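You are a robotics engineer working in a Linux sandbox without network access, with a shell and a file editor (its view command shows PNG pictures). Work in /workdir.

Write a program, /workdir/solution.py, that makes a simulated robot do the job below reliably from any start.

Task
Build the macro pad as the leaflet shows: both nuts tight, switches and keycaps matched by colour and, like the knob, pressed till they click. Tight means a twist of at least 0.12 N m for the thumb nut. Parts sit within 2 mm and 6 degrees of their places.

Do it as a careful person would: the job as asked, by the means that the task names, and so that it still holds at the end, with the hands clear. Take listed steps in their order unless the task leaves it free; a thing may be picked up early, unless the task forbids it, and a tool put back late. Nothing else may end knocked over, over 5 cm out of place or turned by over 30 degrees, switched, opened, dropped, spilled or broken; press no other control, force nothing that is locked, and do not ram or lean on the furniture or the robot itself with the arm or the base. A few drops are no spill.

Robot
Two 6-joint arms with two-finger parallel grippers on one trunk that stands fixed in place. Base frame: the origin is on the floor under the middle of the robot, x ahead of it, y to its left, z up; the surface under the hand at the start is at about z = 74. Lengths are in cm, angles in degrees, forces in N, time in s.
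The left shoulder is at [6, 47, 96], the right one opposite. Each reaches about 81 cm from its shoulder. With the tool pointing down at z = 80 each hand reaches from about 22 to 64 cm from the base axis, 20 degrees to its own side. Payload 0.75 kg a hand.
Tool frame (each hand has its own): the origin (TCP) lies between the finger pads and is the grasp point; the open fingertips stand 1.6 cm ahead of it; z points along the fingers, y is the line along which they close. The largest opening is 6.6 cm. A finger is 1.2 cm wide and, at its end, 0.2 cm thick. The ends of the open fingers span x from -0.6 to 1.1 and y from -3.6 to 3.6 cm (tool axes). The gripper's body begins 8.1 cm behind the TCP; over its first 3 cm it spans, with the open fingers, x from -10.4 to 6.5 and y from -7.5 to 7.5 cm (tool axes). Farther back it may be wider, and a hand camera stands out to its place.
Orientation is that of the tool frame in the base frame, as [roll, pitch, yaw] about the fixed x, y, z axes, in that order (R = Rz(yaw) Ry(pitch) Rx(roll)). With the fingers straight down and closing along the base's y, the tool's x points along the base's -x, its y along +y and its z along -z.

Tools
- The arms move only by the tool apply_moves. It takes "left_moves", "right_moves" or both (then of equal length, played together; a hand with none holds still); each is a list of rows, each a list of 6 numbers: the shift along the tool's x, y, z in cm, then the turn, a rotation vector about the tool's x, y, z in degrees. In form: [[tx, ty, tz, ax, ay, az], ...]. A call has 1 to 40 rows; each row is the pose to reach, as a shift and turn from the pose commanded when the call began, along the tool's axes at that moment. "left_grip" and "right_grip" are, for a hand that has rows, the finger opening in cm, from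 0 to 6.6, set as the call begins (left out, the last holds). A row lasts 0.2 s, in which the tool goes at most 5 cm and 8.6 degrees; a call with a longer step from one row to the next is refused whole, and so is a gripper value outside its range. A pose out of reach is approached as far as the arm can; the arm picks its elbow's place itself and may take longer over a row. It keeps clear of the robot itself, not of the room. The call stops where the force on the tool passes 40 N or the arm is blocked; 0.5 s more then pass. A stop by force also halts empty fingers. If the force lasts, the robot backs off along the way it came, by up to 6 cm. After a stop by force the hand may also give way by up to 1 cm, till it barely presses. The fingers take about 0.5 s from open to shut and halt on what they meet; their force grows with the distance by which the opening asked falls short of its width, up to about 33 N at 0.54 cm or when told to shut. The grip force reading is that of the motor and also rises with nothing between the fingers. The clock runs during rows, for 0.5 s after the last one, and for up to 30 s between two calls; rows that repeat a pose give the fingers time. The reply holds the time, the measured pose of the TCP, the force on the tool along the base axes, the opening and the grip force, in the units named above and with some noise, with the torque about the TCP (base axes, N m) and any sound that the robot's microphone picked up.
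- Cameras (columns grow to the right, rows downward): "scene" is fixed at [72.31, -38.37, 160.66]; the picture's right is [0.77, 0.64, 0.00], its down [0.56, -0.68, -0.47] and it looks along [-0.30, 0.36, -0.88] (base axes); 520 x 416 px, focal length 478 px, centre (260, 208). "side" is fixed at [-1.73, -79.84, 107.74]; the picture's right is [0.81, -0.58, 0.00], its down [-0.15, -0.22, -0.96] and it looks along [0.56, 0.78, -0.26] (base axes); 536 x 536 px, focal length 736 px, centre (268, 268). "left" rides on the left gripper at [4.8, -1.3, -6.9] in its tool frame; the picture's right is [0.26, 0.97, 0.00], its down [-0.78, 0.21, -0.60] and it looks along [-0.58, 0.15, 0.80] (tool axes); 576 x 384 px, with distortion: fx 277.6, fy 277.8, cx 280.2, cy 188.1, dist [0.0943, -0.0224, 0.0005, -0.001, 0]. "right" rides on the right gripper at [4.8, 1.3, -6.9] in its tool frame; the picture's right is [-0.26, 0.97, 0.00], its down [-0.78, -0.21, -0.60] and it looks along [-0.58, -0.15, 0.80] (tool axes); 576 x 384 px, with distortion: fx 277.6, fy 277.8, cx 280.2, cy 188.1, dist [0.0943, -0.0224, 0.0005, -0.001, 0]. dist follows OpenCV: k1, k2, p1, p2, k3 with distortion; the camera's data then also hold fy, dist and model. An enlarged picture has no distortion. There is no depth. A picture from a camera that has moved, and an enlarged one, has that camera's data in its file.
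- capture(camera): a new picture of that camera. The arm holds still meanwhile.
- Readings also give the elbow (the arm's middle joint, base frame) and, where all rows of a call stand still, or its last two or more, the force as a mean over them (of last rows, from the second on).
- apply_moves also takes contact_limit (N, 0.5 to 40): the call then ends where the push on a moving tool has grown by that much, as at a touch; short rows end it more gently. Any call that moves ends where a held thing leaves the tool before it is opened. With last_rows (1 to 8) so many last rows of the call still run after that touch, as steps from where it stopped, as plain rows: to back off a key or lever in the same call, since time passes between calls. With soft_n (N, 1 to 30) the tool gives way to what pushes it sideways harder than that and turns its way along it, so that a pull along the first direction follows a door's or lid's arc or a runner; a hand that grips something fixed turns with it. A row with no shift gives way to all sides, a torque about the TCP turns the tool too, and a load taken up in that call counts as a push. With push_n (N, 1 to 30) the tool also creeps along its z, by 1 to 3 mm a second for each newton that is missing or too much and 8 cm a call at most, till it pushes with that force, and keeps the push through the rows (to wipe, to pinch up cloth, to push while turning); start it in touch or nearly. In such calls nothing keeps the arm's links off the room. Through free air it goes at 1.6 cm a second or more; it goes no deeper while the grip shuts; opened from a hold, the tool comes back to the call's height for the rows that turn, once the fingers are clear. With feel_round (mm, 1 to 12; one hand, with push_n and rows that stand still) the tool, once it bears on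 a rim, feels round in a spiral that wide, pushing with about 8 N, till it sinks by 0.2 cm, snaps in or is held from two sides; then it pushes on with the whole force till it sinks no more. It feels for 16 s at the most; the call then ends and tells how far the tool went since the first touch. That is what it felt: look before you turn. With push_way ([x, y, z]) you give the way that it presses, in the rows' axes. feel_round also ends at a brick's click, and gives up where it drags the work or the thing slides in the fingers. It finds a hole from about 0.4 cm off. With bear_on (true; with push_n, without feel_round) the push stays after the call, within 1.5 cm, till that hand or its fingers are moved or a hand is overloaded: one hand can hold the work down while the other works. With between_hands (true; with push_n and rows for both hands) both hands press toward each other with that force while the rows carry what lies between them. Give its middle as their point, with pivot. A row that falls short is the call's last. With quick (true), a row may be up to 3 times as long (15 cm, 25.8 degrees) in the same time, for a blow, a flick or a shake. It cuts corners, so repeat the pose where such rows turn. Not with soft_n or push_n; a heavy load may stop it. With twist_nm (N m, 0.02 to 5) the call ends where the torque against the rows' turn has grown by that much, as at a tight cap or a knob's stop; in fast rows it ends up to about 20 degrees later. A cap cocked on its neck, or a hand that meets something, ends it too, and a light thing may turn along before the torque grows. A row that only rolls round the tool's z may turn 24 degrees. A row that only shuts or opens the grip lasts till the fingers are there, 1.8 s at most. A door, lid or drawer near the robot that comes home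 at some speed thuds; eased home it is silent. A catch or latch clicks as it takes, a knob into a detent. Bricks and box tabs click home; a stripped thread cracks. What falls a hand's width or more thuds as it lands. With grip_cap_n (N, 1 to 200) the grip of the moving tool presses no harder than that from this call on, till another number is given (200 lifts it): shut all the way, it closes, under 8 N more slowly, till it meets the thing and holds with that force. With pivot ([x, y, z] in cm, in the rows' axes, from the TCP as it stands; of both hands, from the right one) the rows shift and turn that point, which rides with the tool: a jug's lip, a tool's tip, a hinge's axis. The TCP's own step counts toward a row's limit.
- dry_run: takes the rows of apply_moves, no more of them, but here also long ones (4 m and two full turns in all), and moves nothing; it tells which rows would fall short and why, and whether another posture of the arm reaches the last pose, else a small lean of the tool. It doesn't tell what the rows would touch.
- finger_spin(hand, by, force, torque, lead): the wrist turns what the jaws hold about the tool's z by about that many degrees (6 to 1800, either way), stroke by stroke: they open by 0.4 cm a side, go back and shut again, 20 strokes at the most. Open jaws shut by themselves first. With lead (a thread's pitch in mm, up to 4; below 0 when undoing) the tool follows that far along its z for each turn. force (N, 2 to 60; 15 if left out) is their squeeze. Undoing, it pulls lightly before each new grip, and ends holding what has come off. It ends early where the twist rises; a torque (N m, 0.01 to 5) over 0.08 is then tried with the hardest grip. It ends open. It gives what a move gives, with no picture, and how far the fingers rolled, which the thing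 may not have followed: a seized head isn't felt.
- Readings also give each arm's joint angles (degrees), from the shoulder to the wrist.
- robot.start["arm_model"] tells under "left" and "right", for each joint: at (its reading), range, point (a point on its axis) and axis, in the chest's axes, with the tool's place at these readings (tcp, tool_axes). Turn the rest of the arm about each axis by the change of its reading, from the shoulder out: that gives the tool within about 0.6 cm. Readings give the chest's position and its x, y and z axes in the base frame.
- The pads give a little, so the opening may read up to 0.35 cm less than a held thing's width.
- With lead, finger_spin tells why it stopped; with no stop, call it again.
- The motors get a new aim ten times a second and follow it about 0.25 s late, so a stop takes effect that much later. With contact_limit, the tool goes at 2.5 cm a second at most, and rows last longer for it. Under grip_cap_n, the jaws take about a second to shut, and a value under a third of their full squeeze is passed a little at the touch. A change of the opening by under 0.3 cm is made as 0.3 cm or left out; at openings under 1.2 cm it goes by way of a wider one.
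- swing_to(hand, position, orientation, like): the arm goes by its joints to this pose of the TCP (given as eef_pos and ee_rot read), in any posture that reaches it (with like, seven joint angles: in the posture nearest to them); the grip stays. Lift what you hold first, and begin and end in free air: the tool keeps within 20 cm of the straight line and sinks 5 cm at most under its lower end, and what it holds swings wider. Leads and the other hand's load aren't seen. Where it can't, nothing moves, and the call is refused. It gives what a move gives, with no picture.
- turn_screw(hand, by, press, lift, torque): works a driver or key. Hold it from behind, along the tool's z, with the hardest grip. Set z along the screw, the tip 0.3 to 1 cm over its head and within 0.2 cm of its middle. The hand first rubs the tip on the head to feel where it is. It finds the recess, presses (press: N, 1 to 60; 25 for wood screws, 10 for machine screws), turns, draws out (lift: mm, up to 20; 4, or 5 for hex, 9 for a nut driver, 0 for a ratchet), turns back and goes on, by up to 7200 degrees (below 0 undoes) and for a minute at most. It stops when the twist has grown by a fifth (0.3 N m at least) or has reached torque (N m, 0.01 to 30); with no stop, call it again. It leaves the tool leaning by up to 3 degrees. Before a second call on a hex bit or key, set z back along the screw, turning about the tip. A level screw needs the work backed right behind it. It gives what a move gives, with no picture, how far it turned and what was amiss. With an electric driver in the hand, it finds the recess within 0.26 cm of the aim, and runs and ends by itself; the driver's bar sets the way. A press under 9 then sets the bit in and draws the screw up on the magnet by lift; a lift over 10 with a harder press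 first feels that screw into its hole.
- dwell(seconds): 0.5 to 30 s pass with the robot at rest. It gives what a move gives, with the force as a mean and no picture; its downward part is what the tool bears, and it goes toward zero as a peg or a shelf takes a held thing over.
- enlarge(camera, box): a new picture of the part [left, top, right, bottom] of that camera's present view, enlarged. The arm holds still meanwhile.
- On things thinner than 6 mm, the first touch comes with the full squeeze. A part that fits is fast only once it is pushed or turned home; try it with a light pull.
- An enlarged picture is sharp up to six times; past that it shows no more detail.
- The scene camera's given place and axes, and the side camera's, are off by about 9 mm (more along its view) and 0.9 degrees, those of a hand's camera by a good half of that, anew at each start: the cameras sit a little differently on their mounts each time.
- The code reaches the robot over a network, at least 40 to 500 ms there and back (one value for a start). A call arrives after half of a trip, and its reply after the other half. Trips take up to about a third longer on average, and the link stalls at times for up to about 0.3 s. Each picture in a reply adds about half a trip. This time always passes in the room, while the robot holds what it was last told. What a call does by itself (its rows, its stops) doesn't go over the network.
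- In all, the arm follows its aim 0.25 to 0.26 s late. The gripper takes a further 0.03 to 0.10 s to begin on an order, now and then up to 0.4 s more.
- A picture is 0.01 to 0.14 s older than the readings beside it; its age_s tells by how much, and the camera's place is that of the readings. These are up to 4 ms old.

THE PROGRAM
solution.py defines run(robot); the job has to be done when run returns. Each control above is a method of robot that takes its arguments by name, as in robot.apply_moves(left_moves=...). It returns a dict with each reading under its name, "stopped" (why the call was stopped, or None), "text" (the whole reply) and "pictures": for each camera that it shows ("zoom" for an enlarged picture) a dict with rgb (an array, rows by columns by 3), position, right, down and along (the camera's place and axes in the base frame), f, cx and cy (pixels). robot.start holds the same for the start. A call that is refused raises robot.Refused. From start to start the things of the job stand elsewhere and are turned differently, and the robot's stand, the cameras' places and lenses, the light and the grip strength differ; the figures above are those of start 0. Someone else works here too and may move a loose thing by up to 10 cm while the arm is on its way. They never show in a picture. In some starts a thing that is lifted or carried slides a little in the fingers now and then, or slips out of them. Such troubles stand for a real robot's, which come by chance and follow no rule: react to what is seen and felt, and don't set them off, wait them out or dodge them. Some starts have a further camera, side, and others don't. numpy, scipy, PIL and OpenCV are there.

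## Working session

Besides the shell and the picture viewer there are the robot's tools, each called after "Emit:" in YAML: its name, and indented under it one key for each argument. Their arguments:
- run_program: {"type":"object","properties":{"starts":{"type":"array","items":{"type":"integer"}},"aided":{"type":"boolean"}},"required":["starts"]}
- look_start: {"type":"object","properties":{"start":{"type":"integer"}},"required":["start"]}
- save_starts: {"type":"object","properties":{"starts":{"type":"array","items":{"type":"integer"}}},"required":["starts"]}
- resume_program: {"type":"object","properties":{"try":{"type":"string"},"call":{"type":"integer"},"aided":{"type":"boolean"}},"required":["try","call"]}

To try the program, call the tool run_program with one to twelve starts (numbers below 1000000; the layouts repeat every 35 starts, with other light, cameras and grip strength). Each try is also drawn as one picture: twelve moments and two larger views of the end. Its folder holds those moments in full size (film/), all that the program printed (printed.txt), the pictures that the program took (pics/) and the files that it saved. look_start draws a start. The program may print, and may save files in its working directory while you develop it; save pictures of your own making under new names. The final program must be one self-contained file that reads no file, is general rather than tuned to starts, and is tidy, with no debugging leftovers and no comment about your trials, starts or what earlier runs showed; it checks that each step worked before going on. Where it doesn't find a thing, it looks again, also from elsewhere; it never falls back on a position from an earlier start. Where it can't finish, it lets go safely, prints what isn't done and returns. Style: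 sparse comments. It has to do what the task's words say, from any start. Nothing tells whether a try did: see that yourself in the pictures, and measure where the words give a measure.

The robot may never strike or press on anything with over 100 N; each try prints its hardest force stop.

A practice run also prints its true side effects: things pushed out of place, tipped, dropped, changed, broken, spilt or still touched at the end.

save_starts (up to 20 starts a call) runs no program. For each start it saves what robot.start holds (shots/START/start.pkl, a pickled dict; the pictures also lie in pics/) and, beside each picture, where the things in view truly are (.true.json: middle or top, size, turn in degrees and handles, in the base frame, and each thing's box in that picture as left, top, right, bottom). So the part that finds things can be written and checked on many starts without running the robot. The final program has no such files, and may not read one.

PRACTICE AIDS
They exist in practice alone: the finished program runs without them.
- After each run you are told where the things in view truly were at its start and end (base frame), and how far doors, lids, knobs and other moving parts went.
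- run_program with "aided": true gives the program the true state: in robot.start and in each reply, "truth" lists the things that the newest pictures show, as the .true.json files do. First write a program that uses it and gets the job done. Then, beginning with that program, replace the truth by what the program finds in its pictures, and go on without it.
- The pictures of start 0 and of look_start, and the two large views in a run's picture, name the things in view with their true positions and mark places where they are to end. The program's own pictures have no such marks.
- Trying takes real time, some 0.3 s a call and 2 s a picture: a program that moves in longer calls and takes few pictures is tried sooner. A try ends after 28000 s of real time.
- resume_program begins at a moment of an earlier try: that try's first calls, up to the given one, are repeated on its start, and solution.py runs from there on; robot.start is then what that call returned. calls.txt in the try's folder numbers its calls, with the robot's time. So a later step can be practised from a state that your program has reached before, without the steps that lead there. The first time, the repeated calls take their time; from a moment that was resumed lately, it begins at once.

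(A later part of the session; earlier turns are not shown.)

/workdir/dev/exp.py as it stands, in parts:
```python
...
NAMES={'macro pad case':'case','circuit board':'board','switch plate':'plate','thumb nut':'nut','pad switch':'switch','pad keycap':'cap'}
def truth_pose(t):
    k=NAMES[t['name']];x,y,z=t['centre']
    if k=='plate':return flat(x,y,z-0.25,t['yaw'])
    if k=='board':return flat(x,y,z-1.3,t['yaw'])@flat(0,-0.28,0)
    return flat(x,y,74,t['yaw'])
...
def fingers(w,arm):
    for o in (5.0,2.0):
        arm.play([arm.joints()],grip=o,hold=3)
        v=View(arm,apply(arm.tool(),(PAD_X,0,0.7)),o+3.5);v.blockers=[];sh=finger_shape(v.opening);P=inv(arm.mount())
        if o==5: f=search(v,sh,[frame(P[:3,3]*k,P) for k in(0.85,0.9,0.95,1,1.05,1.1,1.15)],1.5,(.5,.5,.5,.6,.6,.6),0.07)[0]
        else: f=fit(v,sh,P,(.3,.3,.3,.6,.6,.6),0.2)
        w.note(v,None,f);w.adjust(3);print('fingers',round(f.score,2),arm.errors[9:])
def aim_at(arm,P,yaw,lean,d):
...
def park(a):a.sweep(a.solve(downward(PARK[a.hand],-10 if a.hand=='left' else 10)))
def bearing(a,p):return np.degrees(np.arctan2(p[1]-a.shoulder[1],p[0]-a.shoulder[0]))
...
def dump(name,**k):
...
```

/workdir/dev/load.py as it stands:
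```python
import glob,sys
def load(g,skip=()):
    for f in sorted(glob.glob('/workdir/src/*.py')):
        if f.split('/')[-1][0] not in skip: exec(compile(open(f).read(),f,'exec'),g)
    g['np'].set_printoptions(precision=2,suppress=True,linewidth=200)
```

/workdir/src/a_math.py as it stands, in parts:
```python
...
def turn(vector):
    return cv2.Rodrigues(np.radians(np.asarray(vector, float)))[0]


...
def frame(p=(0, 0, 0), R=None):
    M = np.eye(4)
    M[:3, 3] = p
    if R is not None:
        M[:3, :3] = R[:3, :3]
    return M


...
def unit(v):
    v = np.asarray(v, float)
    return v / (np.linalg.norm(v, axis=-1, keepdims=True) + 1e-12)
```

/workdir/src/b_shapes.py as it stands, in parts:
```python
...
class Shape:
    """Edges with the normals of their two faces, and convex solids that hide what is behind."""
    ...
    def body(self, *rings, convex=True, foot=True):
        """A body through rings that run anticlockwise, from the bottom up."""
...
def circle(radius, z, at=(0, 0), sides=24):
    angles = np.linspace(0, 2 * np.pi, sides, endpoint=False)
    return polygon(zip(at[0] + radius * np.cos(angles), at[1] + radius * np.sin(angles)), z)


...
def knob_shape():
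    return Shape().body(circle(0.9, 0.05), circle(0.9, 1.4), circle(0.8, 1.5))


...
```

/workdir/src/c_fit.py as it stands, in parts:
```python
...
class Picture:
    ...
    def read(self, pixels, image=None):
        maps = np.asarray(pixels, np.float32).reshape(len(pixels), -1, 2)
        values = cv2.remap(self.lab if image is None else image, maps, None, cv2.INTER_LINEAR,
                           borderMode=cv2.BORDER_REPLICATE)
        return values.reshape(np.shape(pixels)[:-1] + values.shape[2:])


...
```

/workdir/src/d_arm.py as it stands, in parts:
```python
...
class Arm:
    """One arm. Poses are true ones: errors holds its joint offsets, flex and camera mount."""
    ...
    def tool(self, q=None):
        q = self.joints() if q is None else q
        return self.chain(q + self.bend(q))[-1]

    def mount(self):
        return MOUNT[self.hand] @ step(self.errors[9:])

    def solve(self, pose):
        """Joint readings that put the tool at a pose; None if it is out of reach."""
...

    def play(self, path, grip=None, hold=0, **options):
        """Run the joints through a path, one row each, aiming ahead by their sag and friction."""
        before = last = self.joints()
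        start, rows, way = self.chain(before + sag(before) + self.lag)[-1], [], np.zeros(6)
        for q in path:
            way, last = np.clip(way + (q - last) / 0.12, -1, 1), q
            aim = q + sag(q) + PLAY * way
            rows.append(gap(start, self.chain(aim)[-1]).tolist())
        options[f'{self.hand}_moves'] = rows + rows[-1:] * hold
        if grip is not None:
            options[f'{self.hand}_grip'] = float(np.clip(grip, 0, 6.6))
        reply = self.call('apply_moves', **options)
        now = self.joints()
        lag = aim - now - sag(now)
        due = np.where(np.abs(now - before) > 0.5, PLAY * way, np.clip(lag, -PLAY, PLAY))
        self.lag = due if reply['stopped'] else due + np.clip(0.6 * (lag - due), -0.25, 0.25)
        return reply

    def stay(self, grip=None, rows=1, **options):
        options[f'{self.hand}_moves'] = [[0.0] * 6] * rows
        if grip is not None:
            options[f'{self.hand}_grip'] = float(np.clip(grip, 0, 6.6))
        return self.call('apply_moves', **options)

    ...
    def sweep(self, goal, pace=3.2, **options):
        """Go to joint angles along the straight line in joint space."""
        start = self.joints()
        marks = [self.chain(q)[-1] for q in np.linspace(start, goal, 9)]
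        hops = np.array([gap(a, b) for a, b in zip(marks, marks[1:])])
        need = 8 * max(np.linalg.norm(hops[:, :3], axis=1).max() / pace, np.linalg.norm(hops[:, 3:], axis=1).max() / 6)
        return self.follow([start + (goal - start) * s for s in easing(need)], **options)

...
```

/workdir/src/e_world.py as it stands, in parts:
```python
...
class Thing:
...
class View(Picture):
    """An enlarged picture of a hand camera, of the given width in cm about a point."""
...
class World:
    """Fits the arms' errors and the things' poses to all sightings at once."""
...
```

View /workdir/view/m1.png

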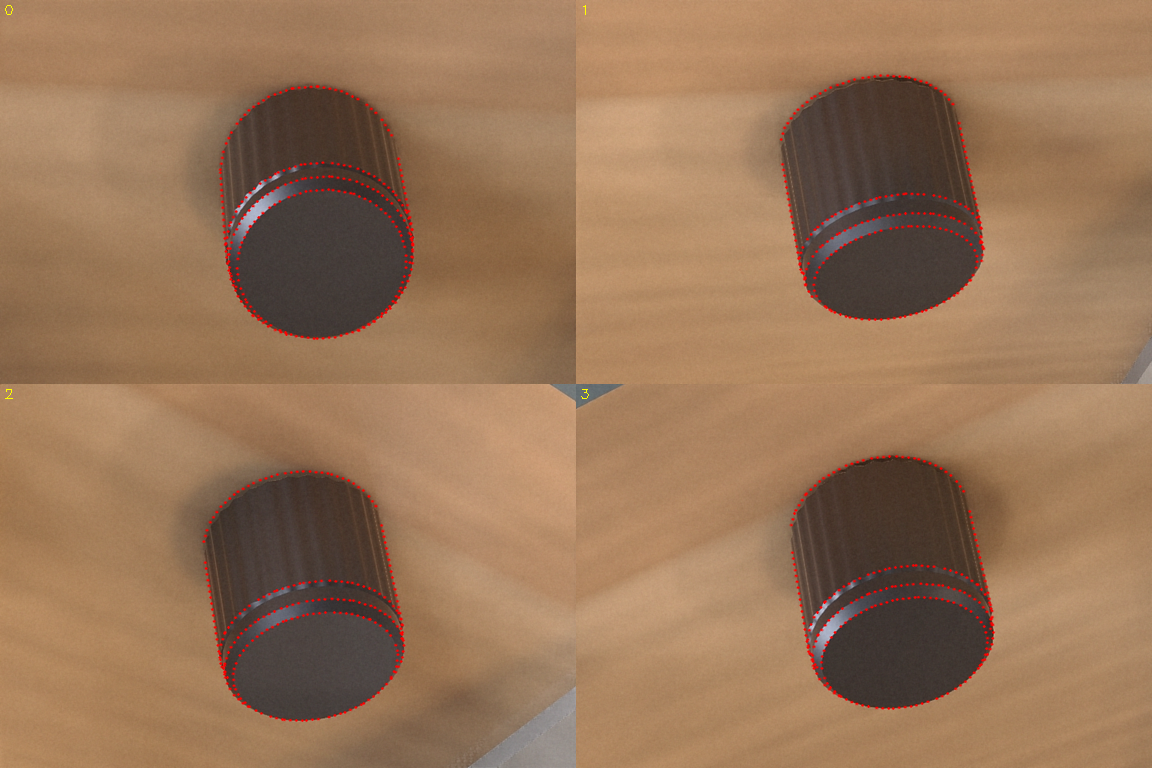

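```bash
cd /workdir && df -h . | tail -1 && python3 - <<'E'
s=open('/workdir/src/b_shapes.py').read()
s=s.replace("    return Shape().body(circle(0.9, 0.05), circle(0.9, 1.4), circle(0.8, 1.5))","    shape = Shape().body(circle(0.96, 0.06), circle(0.96, 1.39))\n    return shape.body(circle(0.937, 1.39), circle(0.937, 1.59), circle(0.86, 1.68), foot=False)")
open('/workdir/src/b_shapes.py','w').write(s)
s=open('/workdir/src/d_arm.py').read()
s=s.replace('''    def play(self''','''    def bearing(self, point):
        return np.degrees(np.arctan2(point[1] - self.shoulder[1], point[0] - self.shoulder[0]))

    def vantage(self, point, distance, yaw=0.0, slant=12):
        """Joints from which a point shows above the fingers, looked at as steeply as the arm can."""
        for slant in range(slant, 66, 4):
            ray = turn((0, 0, self.bearing(point))) @ turn((0, -slant, 0)) @ -UP
            down = unit(np.cross(ray, turn((0, 0, yaw))[:, 1]))
            camera = frame(point - distance * ray, np.c_[np.cross(down, ray), down, ray] @ turn((-23.7, 0, 0)))
            q = self.solve(camera @ inv(self.mount()))
            if q is not None and q[2] > 32:
                return q
        return None

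    def play(self''')
open('/workdir/src/d_arm.py','w').write(s)
E
cat > solution.py <<'E'
import sys; sys.path.insert(0,'/workdir/dev')
from load import load; load(globals()); exec(open('/workdir/dev/exp.py').read())
def run(robot):
    state=dict(robot.start);L,R=Arm(robot,state,'left'),Arm(robot,state,'right');w=World([L,R]);log=[]
    truth=robot.start['truth'];init=View.__init__
    def rec(v,a,*x,**k):
        init(v,a,*x,**k);z=state['pictures']['zoom']
        log.append(dict(tag=tag,hand=a.hand,q=v.q,opening=v.opening,f=z['f'],cx=z['cx'],cy=z['cy'],png=cv2.imencode('.png',z['rgb'])[1]))
    View.__init__=rec
    tag='fingers';park(R);park(L);fingers(w,L);fingers(w,R);L.stay(6.6);R.stay(6.6)
    T=[Thing(NAMES[t['name']],truth_pose(t)) for t in truth[:3]]
    for a,ys in((R,(-30,-12)),(L,(42,24,6))):
        for i,y in enumerate(ys):
            for x in (26,38.5,51,63)[::1-2*(i%2)]:
                tag=('survey',x,y);p=np.array([x,y,74.]);q=a.vantage(p,37)
                if q is None:print('none',x,y);continue
                a.sweep(q);View(a,box=(184,0,376,128))
        for t in T[:3] if a is L else T[:1]:
            for yaw,d in ((0,36),(a.bearing(t.place)-40,26),(a.bearing(t.place)+40,26))[:3 if t is T[0] else 1]:
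                tag=('large',t.kind);q=a.vantage(t.place,d,yaw)
                if q is not None:a.sweep(q);View(a,t.place,28)
        park(a)
    pickle.dump((truth,log),open('survey.pkl','wb'))
E
sed -i "s/w.note(v,None,f);w.adjust(3);print('fingers',round(f.score,2),arm.errors\[9:\])/w.note(v,None,f);w.adjust(3)\n        if f.score<0.8:print('fingers',round(f.score,2),arm.errors[9:])/" dev/exp.py
python3 - <<'E'
import sys; sys.path.insert(0,'/workdir/dev')
from load import load; load(globals())
import pickle
d=pickle.load(open('/workdir/shots/0/start.pkl','rb'))
for h,ys in(('right',(-30,-12)),('left',(42,24,6))):
    a=Arm(None,d,h)
    for y in ys:
        for x in (26,38.5,51,63):
            q=a.vantage(np.array([x,y,74.]),37);T=a.tool(q);print(h,x,y,T[:3,3].round(0),q.round(0))
E
```

```text
/dev/vda        252G  2.0G   80G   3% /
right 26 -30 [ 25. -34. 103.] [ 28. -25. 121.   9.  84.  10.]
right 38.5 -30 [ 36. -33. 103.] [ 21.  -4. 101.   6.  84.   5.]
right 51 -30 [ 49. -32. 103.] [17. 19. 70.  4. 92.  2.]
right 63 -30 [ 57. -33. 102.] [14. 30. 54.  4. 89. -2.]
right 26 -12 [ 26. -17. 103.] [49. -2. 99. 12. 80. 31.]
right 38.5 -12 [ 38. -16. 103.] [40. 14. 77. 10. 87. 23.]
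right 51 -12 [ 49. -16. 103.] [ 33.  41.  32.   8. 105.  19.]
right 63 -12 [ 56. -18. 102.] [27. 41. 37.  7. 90. 10.]
left 26 42 [ 23.  44. 103.] [  8. -34. 126.   3.  89.  -7.]
left 38.5 42 [ 36.  43. 103.] [  6. -10. 107.   2.  84.  -9.]
left 51 42 [ 48.  43. 103.] [  5.  13.  78.   1.  90. -10.]
left 63 42 [ 58.  43. 103.] [  4.  34.  46.   1.  97. -11.]
left 26 24 [ 25.  29. 103.] [ 36. -18. 115.  10.  82.  18.]
left 38.5 24 [ 37.  28. 103.] [28.  1. 95.  7. 84. 11.]
left 51 24 [ 49.  27. 103.] [23. 23. 63.  6. 94.  7.]
left 63 24 [ 57.  28. 102.] [19. 35. 45.  5. 92.  3.]
left 26 6 [ 27.  11. 103.] [54.  7. 88. 13. 81. 36.]
left 38.5 6 [ 38.  11. 103.] [44. 23. 64. 10. 90. 28.]
left 51 6 [ 48.  11. 103.] [ 37.  42.  33.   9. 100.  22.]
left 63 6 [ 55.  14. 101.] [31. 40. 41.  8. 83. 12.]
```

```bash
cd /workdir; ls; wc -l src/*.py dev/*.py tools/*.py solution.py
```

```text
dev
pics
runs
shots
solution.py
src
start0
tools
view
   71 src/a_math.py
  148 src/b_shapes.py
  158 src/c_fit.py
  207 src/d_arm.py
   99 src/e_world.py
  100 dev/exp.py
   15 dev/kin.py
   44 dev/lib.py
    5 dev/load.py
   60 dev/shapecls.py
   23 tools/cal1.py
   32 tools/cal2.py
   24 tools/cal3.py
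   12 tools/cal4.py
   13 tools/cal5.py
   16 tools/fr1.py
   16 tools/fr2.py
   44 tools/geo.py
   43 tools/geo1.py
   33 tools/geo2.py
   30 tools/geo3.py
   14 tools/mont.py
   26 tools/rect.py
   10 tools/t1.py
   23 solution.py
 1266 total
```

```bash
cd /workdir; cat src/a_math.py src/b_shapes.py src/c_fit.py
```

```text
import cv2
import numpy as np
from scipy.optimize import least_squares
from scipy.spatial import ConvexHull
from scipy.spatial.transform import Rotation

TABLE = 74.0
UP = np.array([0.0, 0.0, 1.0])


# ---------------------------------------------------------------- geometry

def turn(vector):
    return cv2.Rodrigues(np.radians(np.asarray(vector, float)))[0]


def turn_of(R):
    return np.degrees(Rotation.from_matrix(R[:3, :3]).as_rotvec())


def frame(p=(0, 0, 0), R=None):
    M = np.eye(4)
    M[:3, 3] = p
    if R is not None:
        M[:3, :3] = R[:3, :3]
    return M


def flat(x, y, z=TABLE, yaw=0.0):
    return frame((x, y, z), turn((0, 0, yaw)))


def inv(M):
    return frame(-M[:3, :3].T @ M[:3, 3], M[:3, :3].T)


def apply(M, points):
    return np.asarray(points, float) @ M[:3, :3].T + M[:3, 3]


def step(six):
    return frame(six[:3], turn(six[3:]))


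def gap(A, B):
    """Shift and turn from A to B, in A's axes."""
    D = inv(A) @ B
    return np.r_[D[:3, 3], turn_of(D)]


def yaw_of(M):
    return np.degrees(np.arctan2(M[1, 0] - M[0, 1], M[0, 0] + M[1, 1]))


def tilt_of(M):
    return np.degrees(np.arccos(np.clip(M[2, 2], -1, 1)))


def wrap(angle, period=360.0):
    return (angle + period / 2) % period - period / 2


def norm(v):
    return float(np.linalg.norm(v))


def unit(v):
    v = np.asarray(v, float)
    return v / (np.linalg.norm(v, axis=-1, keepdims=True) + 1e-12)


# ---------------------------------------------------------------- shapes of the parts

class Shape:
    """Edges with the normals of their two faces, and convex solids that hide what is behind."""

    def __init__(self):
        self.edges, self.solids, self.arrays = [], [], None

    def table(self):
        if self.arrays is None:
            self.arrays = [np.array(column) for column in zip(*self.edges)]
        return self.arrays

    def line(self, a, b, n1=UP, n2=UP, sharp=True):
        self.edges.append((np.array(a, float), np.array(b, float), n1, n2, sharp))

    def paint(self, ring):
        for a, b in zip(ring, np.roll(ring, -1, 0)):
            self.line(a, b)
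        return self

    def solid(self, *rings):
        planes = ConvexHull(np.vstack(rings)).equations
        self.solids.append(np.unique(planes.round(5), axis=0))
        return self

    def body(self, *rings, convex=True, foot=True):
        """A body through rings that run anticlockwise, from the bottom up."""
        sides = [unit(np.cross(np.roll(lo + hi, -1, 0) - lo - hi, hi - lo)) for lo, hi in zip(rings, rings[1:])]
        faces = [np.tile(-UP, (len(rings[0]), 1)), *sides, np.tile(UP, (len(rings[0]), 1))]
        for k, ring in enumerate(rings):
            for i, (a, b) in enumerate(zip(ring, np.roll(ring, -1, 0))):
                if k or foot:
                    self.line(a, b, faces[k][i], faces[k + 1][i], faces[k][i] @ faces[k + 1][i] < 0.95)
                if k < len(sides):
                    self.line(a, rings[k + 1][i], sides[k][i - 1], sides[k][i], sides[k][i - 1] @ sides[k][i] < 0.8)
        return self.solid(*rings) if convex else self

    def add(self, other, pose):
        R = pose[:3, :3]
        self.edges += [(apply(pose, a), apply(pose, b), R @ n1, R @ n2, s) for a, b, n1, n2, s in other.edges]
        self.solids += [planes @ inv(pose) for planes in other.solids]
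        return self


def polygon(corners, z):
    return np.array([(x, y, z) for x, y in corners], float)


def oblong(x0, x1, y0, y1, z):
    return polygon([(x0, y0), (x1, y0), (x1, y1), (x0, y1)], z)


def square(half, z, at=(0, 0), cut=0.0):
    h, c = half, half - cut
    corners = [(-c, -h), (c, -h), (h, -c), (h, c), (c, h), (-c, h), (-h, c), (-h, -c)]
    return polygon(corners if cut else corners[::2], z) + (*at, 0)


def circle(radius, z, at=(0, 0), sides=24):
    angles = np.linspace(0, 2 * np.pi, sides, endpoint=False)
    return polygon(zip(at[0] + radius * np.cos(angles), at[1] + radius * np.sin(angles)), z)


SEATS = {'red': (-3.9, 1.6), 'orange': (-1.3, 1.6), 'yellow': (1.3, 1.6), 'green': (-3.9, -1.6),
         'blue': (-1.3, -1.6), 'purple': (1.3, -1.6), 'pink': (3.9, -1.6)}
ENCODER, STUDS = (3.9, 1.6), ((-6.4, 0.0), (6.4, 0.0))
FLOOR, RIM, DECK, STUD_TOP = 1.2, 1.8, 2.3, 3.3
PAD_X, TIP_Z = 0.36, 1.665


def case_shape():
    long, wide, x, y, notch, usb = 7.8, 3.3, 5.36, 2.66, 1.51, (-4.07, -2.95)
    shape = Shape().body(oblong(-long, long, -wide, wide, 0.2), oblong(-long, long, -wide, wide, 0.79))
    shape.solid(oblong(-long, long, -wide, wide, 0.2), oblong(-long, long, -wide, wide, FLOOR))
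    for wall in ([(-long, -wide), (-notch, -wide), (-notch, -y), (-x, -y), (-x, y), (usb[0], y), (usb[0], wide), (-long, wide)],
                 [(usb[1], y), (-notch, y), (-notch, wide), (usb[1], wide)],
                 [(long, wide), (notch, wide), (notch, y), (x, y), (x, -y), (notch, -y), (notch, -wide), (long, -wide)]):
        shape.body(polygon(wall, FLOOR), polygon(wall, RIM), convex=False)
    for block in ((-long, -x, -wide, wide), (x, long, -wide, wide), (-long, -notch, -wide, -y), (notch, long, -wide, -y),
                  (notch, long, y, wide), (usb[1], -notch, y, wide), (-long, usb[0], y, wide)):
        shape.solid(oblong(*block, 0.2), oblong(*block, RIM))
    for x0, x1, side in ((-notch, notch, wide), (-notch, notch, -wide), (*usb, wide)):
        shape.line((x0, side, FLOOR), (x1, side, FLOOR))
    for at in STUDS:
        shape.body(circle(0.25, RIM, at, 12), circle(0.25, 3.18, at, 12), circle(0.15, STUD_TOP, at, 12))
    return shape


def encoder_shape():
    shape = Shape().body(square(0.66, 0.5, ENCODER), square(0.66, 1.17, ENCODER))
    return shape.body(circle(0.3, 1.17, ENCODER, 16), circle(0.3, 2.45, ENCODER, 16), circle(0.22, 2.57, ENCODER, 16))


def board_shape():
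    shape = encoder_shape().body(oblong(-5.3, 5.3, -2.6, 2.6, 0.03), oblong(-5.3, 5.3, -2.6, 2.6, 0.5))
    for x, y in SEATS.values():
        for dx, dy in ((0.4, 0), (0, 0.4), (-0.4, 0), (0, -0.4)):
            shape.paint(circle(0.135, 0.5, (x + dx, y + dy), 8))
    return shape.body(oblong(-3.94, -3.12, 2.6, 3.06, 0.06), oblong(-3.94, -3.12, 2.6, 3.06, 0.28))


def plate_shape():
    shape = Shape().body(oblong(-7.4, 7.4, -2.9, 2.9, 0.015), oblong(-7.4, 7.4, -2.9, 2.9, 0.5))
    for at in SEATS.values():
        shape.paint(square(1.09, 0.5, at))
    for at in STUDS:
        shape.paint(circle(0.288, 0.5, at, 12))
    return shape.paint(square(0.82, 0.5, ENCODER))


def switch_shape():
    shape = Shape().body(square(0.695, 0.08), square(0.695, 0.47)).body(square(0.78, 0.47), square(0.78, 0.59))
    shape.body(square(0.757, 0.59, cut=0.085), square(0.757, 0.85, cut=0.085), square(0.59, 1.15, cut=0.085))
    a, t = 0.2, 0.065
    cross = [(a, -t), (a, t), (t, t), (t, a), (-t, a), (-t, t), (-a, t), (-a, -t), (-t, -t), (-t, -a), (t, -a), (t, -t)]
    shape.body(polygon(cross, 1.15), polygon(cross, 1.5), convex=False, foot=False)
    shape.solid(oblong(-a, a, -t, t, 1.15), oblong(-a, a, -t, t, 1.5)).solid(oblong(-t, t, -a, a, 1.15), oblong(-t, t, -a, a, 1.5))
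    return shape.paint(square(0.341, 1.155))


def cap_shape():
    return Shape().body(square(0.9, 0.04, cut=0.077), square(0.9, 0.47, cut=0.077), square(0.707, 1.15, cut=0.072))


def nut_shape():
    shape = Shape().body(circle(0.89, 0.05), circle(0.89, 0.925), circle(0.844, 1.0))
    return shape.paint(circle(0.289, 1.0, sides=12))


def knob_shape():
    shape = Shape().body(circle(0.96, 0.06), circle(0.96, 1.39))
    return shape.body(circle(0.937, 1.39), circle(0.937, 1.59), circle(0.86, 1.68), foot=False)


def finger_shape(opening, margin=0.0):
    shape, grow = Shape(), np.array([-margin, margin])
    for side in (1, -1):
        root, tip = (sorted(side * (opening / 2 + grow + y)) for y in ((0.551, 2.781), (-0.004, 0.175)))
        shape.body(oblong(*grow + (-2.158, 1.997), *root, -4.1), oblong(*grow + (-0.132, 0.862), *tip, TIP_Z + margin))
    shape.edges = [(*edge[:4], False) for edge in shape.edges if max(edge[0][2], edge[1][2]) > 0]
    return shape


SHAPES = {'case': case_shape(), 'board': board_shape(), 'plate': plate_shape(), 'switch': switch_shape(),
          'cap': cap_shape(), 'nut': nut_shape(), 'knob': knob_shape()}


# ---------------------------------------------------------------- fitting shapes to pictures

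class Picture:
    def __init__(self, data):
        self.rgb = np.ascontiguousarray(data['rgb'])
        self.f, self.c = data['f'], np.array([data['cx'], data['cy']]) - 0.5
        self.size = np.array(self.rgb.shape[1::-1])
        smooth = cv2.GaussianBlur(self.rgb.astype(np.float32) / 255, (0, 0), 0.7)
        self.lab = cv2.cvtColor(smooth, cv2.COLOR_RGB2Lab)
        self.blockers = []

    def project(self, points):
        return self.f * points[..., :2] / np.maximum(points[..., 2:], 0.1) + self.c

    def ray(self, pixel):
        pixel = np.asarray(pixel, float)
        return np.concatenate([(pixel - self.c) / self.f, np.ones(pixel.shape[:-1] + (1,))], -1)

    def inside(self, pixels, margin=0):
        return np.all((pixels >= margin) & (pixels <= self.size - 1 - margin), -1)

    def read(self, pixels, image=None):
        maps = np.asarray(pixels, np.float32).reshape(len(pixels), -1, 2)
        values = cv2.remap(self.lab if image is None else image, maps, None, cv2.INTER_LINEAR,
                           borderMode=cv2.BORDER_REPLICATE)
        return values.reshape(np.shape(pixels)[:-1] + values.shape[2:])


def hidden(points, blockers, slack=0.03):
    """Which points (camera frame) lie behind one of the (shape, pose) pairs."""
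    out = np.zeros(len(points), bool)
    for shape, pose in blockers:
        back = inv(pose)
        eye, rays = back[:3, 3], points @ back[:3, :3].T
        for planes in shape.solids:
            room = -(planes[:, :3] @ eye + planes[:, 3] + slack)
            rate = rays @ planes[:, :3].T
            hit = room / np.where(np.abs(rate) < 1e-9, 1e-9, rate)
            enter = np.where(rate < 0, hit, 0).max(1)
            leave = np.where(rate >= 0, hit, 1).min(1)
            out |= enter < np.minimum(leave, 1)
    return out


def outline(pic, shape, pose, spacing=5.0, blockers=()):
    """Sample points on the edges that the picture should show, with their edge's number."""
    a, b, n1, n2, sharp = shape.table()
    eye = inv(pose)[:3, 3]
    sight = unit(eye - (a + b) / 2)
    f1, f2 = (n1 * sight).sum(1), (n2 * sight).sum(1)
    shown = np.flatnonzero((np.maximum(f1, f2) > np.where(sharp, 0.08, 0)) & (sharp | (f1 * f2 <= 0)))
    length = np.linalg.norm(pic.project(apply(pose, a[shown])) - pic.project(apply(pose, b[shown])), axis=1)
    total = np.cumsum(np.minimum(length, 3000))
    marks = np.arange(spacing / 2, total[-1] if len(total) else 0, spacing)
    slot = np.searchsorted(total, marks)
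    edge = shown[slot]
    share = (total[slot] - marks) / np.minimum(length, 3000)[slot]
    points = a[edge] + (b - a)[edge] * share[:, None]
    seen = apply(pose, points)
    keep = pic.inside(pic.project(seen), 3) & (seen[:, 2] > 1)
    keep[keep] = ~hidden(seen[keep], [(shape, pose), *pic.blockers, *blockers])
    return points[keep], unit(b - a)[edge[keep]], edge[keep]


def across(pic, pose, points, tangents):
    pixels = pic.project(apply(pose, points))
    along = unit(pic.project(apply(pose, points + 0.01 * tangents)) - pixels)
    return pixels, along, np.c_[-along[:, 1], along[:, 0]]


def find_edges(pic, pixels, along, normal, reach, count=3):
    """The strongest colour steps across each sample: their offsets and strengths."""
    stride = max(1.0, reach / 14)
    offsets = np.arange(-np.ceil(reach / stride) - 2, np.ceil(reach / stride) + 3) * stride
    grid = (pixels[:, None, None] + offsets[None, :, None, None] * normal[:, None, None]
            + np.array([-2.0, 0, 2.0])[None, None, :, None] * along[:, None, None])
    profile = pic.read(grid).mean(2) * (0.8, 1, 1)
    slope = np.linalg.norm(profile[:, 2:] - profile[:, :-2], axis=2)
    left, mid, right = slope[:, :-2], slope[:, 1:-1], slope[:, 2:]
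    peak = np.where((mid >= left) & (mid > right), mid, 0)
    fine = offsets[2:-2] + stride * np.clip(0.5 * (left - right) / np.minimum(left + right - 2 * mid, -1e-6), -0.5, 0.5)
    best = np.argsort(-peak, 1)[:, :count]
    return np.take_along_axis(fine, best, 1), np.take_along_axis(peak, best, 1)


class Fit:
    def __init__(self, pose, info=None, score=0.0, count=0):
        self.pose, self.info, self.score, self.count = pose, info, score, count


def fit(pic, shape, pose, spread, reach=0.3, blockers=(), prior=None, spacing=5.0):
    """Refine a pose (camera frame). Spread: how far it may lie from the prior, in its own axes."""
    prior = pose if prior is None else prior
    stiff = np.diag(1 / np.asarray(spread, float) ** 2)
    scale = pic.f / norm(pose[:3, 3])
    last = max(2.5, 0.035 * scale)
    span = max(reach * scale, last)
    for span in np.geomspace(span, last, 2 + int(np.log(span / last) / 0.45)):
        points, tangents, _ = outline(pic, shape, pose, spacing, blockers)
        if len(points) < 12:
            return Fit(pose)
        pixels, along, normal = across(pic, pose, points, tangents)
        offset, strength = find_edges(pic, pixels, along, normal, span)
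        trust = strength ** 2 / (strength ** 2 + 9.0) * (strength / (strength.max(1, keepdims=True) + 1e-6)) ** 0.5
        target = (pixels * normal).sum(1)[:, None] + offset
        for width in np.array([0.6, 0.45, 0.35, 0.3]) * span:
            seen = apply(pose, points)
            miss = target - (pic.project(seen) * normal).sum(1)[:, None]
            weight = trust * np.exp(-0.5 * (miss / width) ** 2)
            weight = weight / (weight.sum(1, keepdims=True) + 0.15)
            pull = pic.f / seen[:, 2:] * np.c_[normal, -(normal * seen[:, :2]).sum(1) / seen[:, 2]] @ pose[:3, :3]
            J = np.c_[pull, np.radians(np.cross(points, pull))]
            noise = (2.0 * width) ** 2 * max(1.0, len(points) / 150)
            info = (J * weight.sum(1)[:, None]).T @ J / noise
            push = J.T @ (weight * miss).sum(1) / noise + stiff @ gap(pose, prior)
            pose = pose @ step(np.linalg.solve(info + stiff, push))
    match = (trust * np.exp(-0.5 * (miss / (0.5 * last)) ** 2)).max(1)
    return Fit(pose, info, float(match.mean()), len(points))


def edge_maps(pic, shrink):
    """Edge strength across each of eight directions, saturated and widened."""
    small = cv2.resize(pic.lab, None, fx=1 / shrink, fy=1 / shrink, interpolation=cv2.INTER_AREA) * np.float32((0.8, 1, 1))
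    gx, gy = (cv2.Sobel(small, cv2.CV_32F, *d, scale=0.25) for d in ((1, 0), (0, 1)))
    xx, xy, yy = (gx * gx).sum(2), (gx * gy).sum(2), (gy * gy).sum(2)
    maps = []
    for angle in np.arange(8) * np.pi / 8:
        power = xx * np.cos(angle) ** 2 + xy * np.sin(2 * angle) + yy * np.sin(angle) ** 2
        share = (power / (xx + yy + 1e-6)) ** 3
        maps.append(cv2.GaussianBlur((share * power / (power + 30)).astype(np.float32), (0, 0), 0.8))
    return np.array(maps)


def search(pic, shape, poses, radius, spread, grain=0.1, tries=3, blockers=()):
    """Slide the outlines of the poses over the picture; refine the best places. Best fit first."""
    scale = pic.f / norm(poses[0][:3, 3])
    shrink = max(1.0, grain * scale)
    n = int(np.ceil(radius * scale / shrink))
    maps = np.pad(edge_maps(pic, shrink), ((0, 0), (n + 1, n + 1), (n + 1, n + 1)))
    windows = np.lib.stride_tricks.sliding_window_view(maps, (2 * n + 1, 2 * n + 1), (1, 2))
    peaks = []
    for pose in poses:
        points, tangents, _ = outline(pic, shape, pose, 2.5 * shrink, blockers)
        if len(points) < 12:
            continue
        pixels, _, normal = across(pic, pose, points, tangents)
        u, v = np.round((pixels + 0.5) / shrink + 0.5).astype(int).T
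        way = np.round(np.arctan2(normal[:, 1], normal[:, 0]) * 8 / np.pi).astype(int) % 8
        score = windows[way, v, u].mean(0)
        rows, columns = np.nonzero(score >= cv2.dilate(score, np.ones((5, 5))))
        for k in np.argsort(-score[rows, columns])[:tries]:
            sight = pic.ray(pic.project(pose[:3, 3]) + shrink * (np.array([columns[k], rows[k]]) - n))
            peaks.append((score[rows[k], columns[k]], frame(unit(sight) * norm(pose[:3, 3]), pose)))
    peaks.sort(key=lambda peak: -peak[0])
    fits = [fit(pic, shape, pose, spread, 2.5 * grain, blockers) for _, pose in peaks[:tries]]
    return sorted(fits, key=lambda f: -f.score) or [Fit(poses[0])]
```

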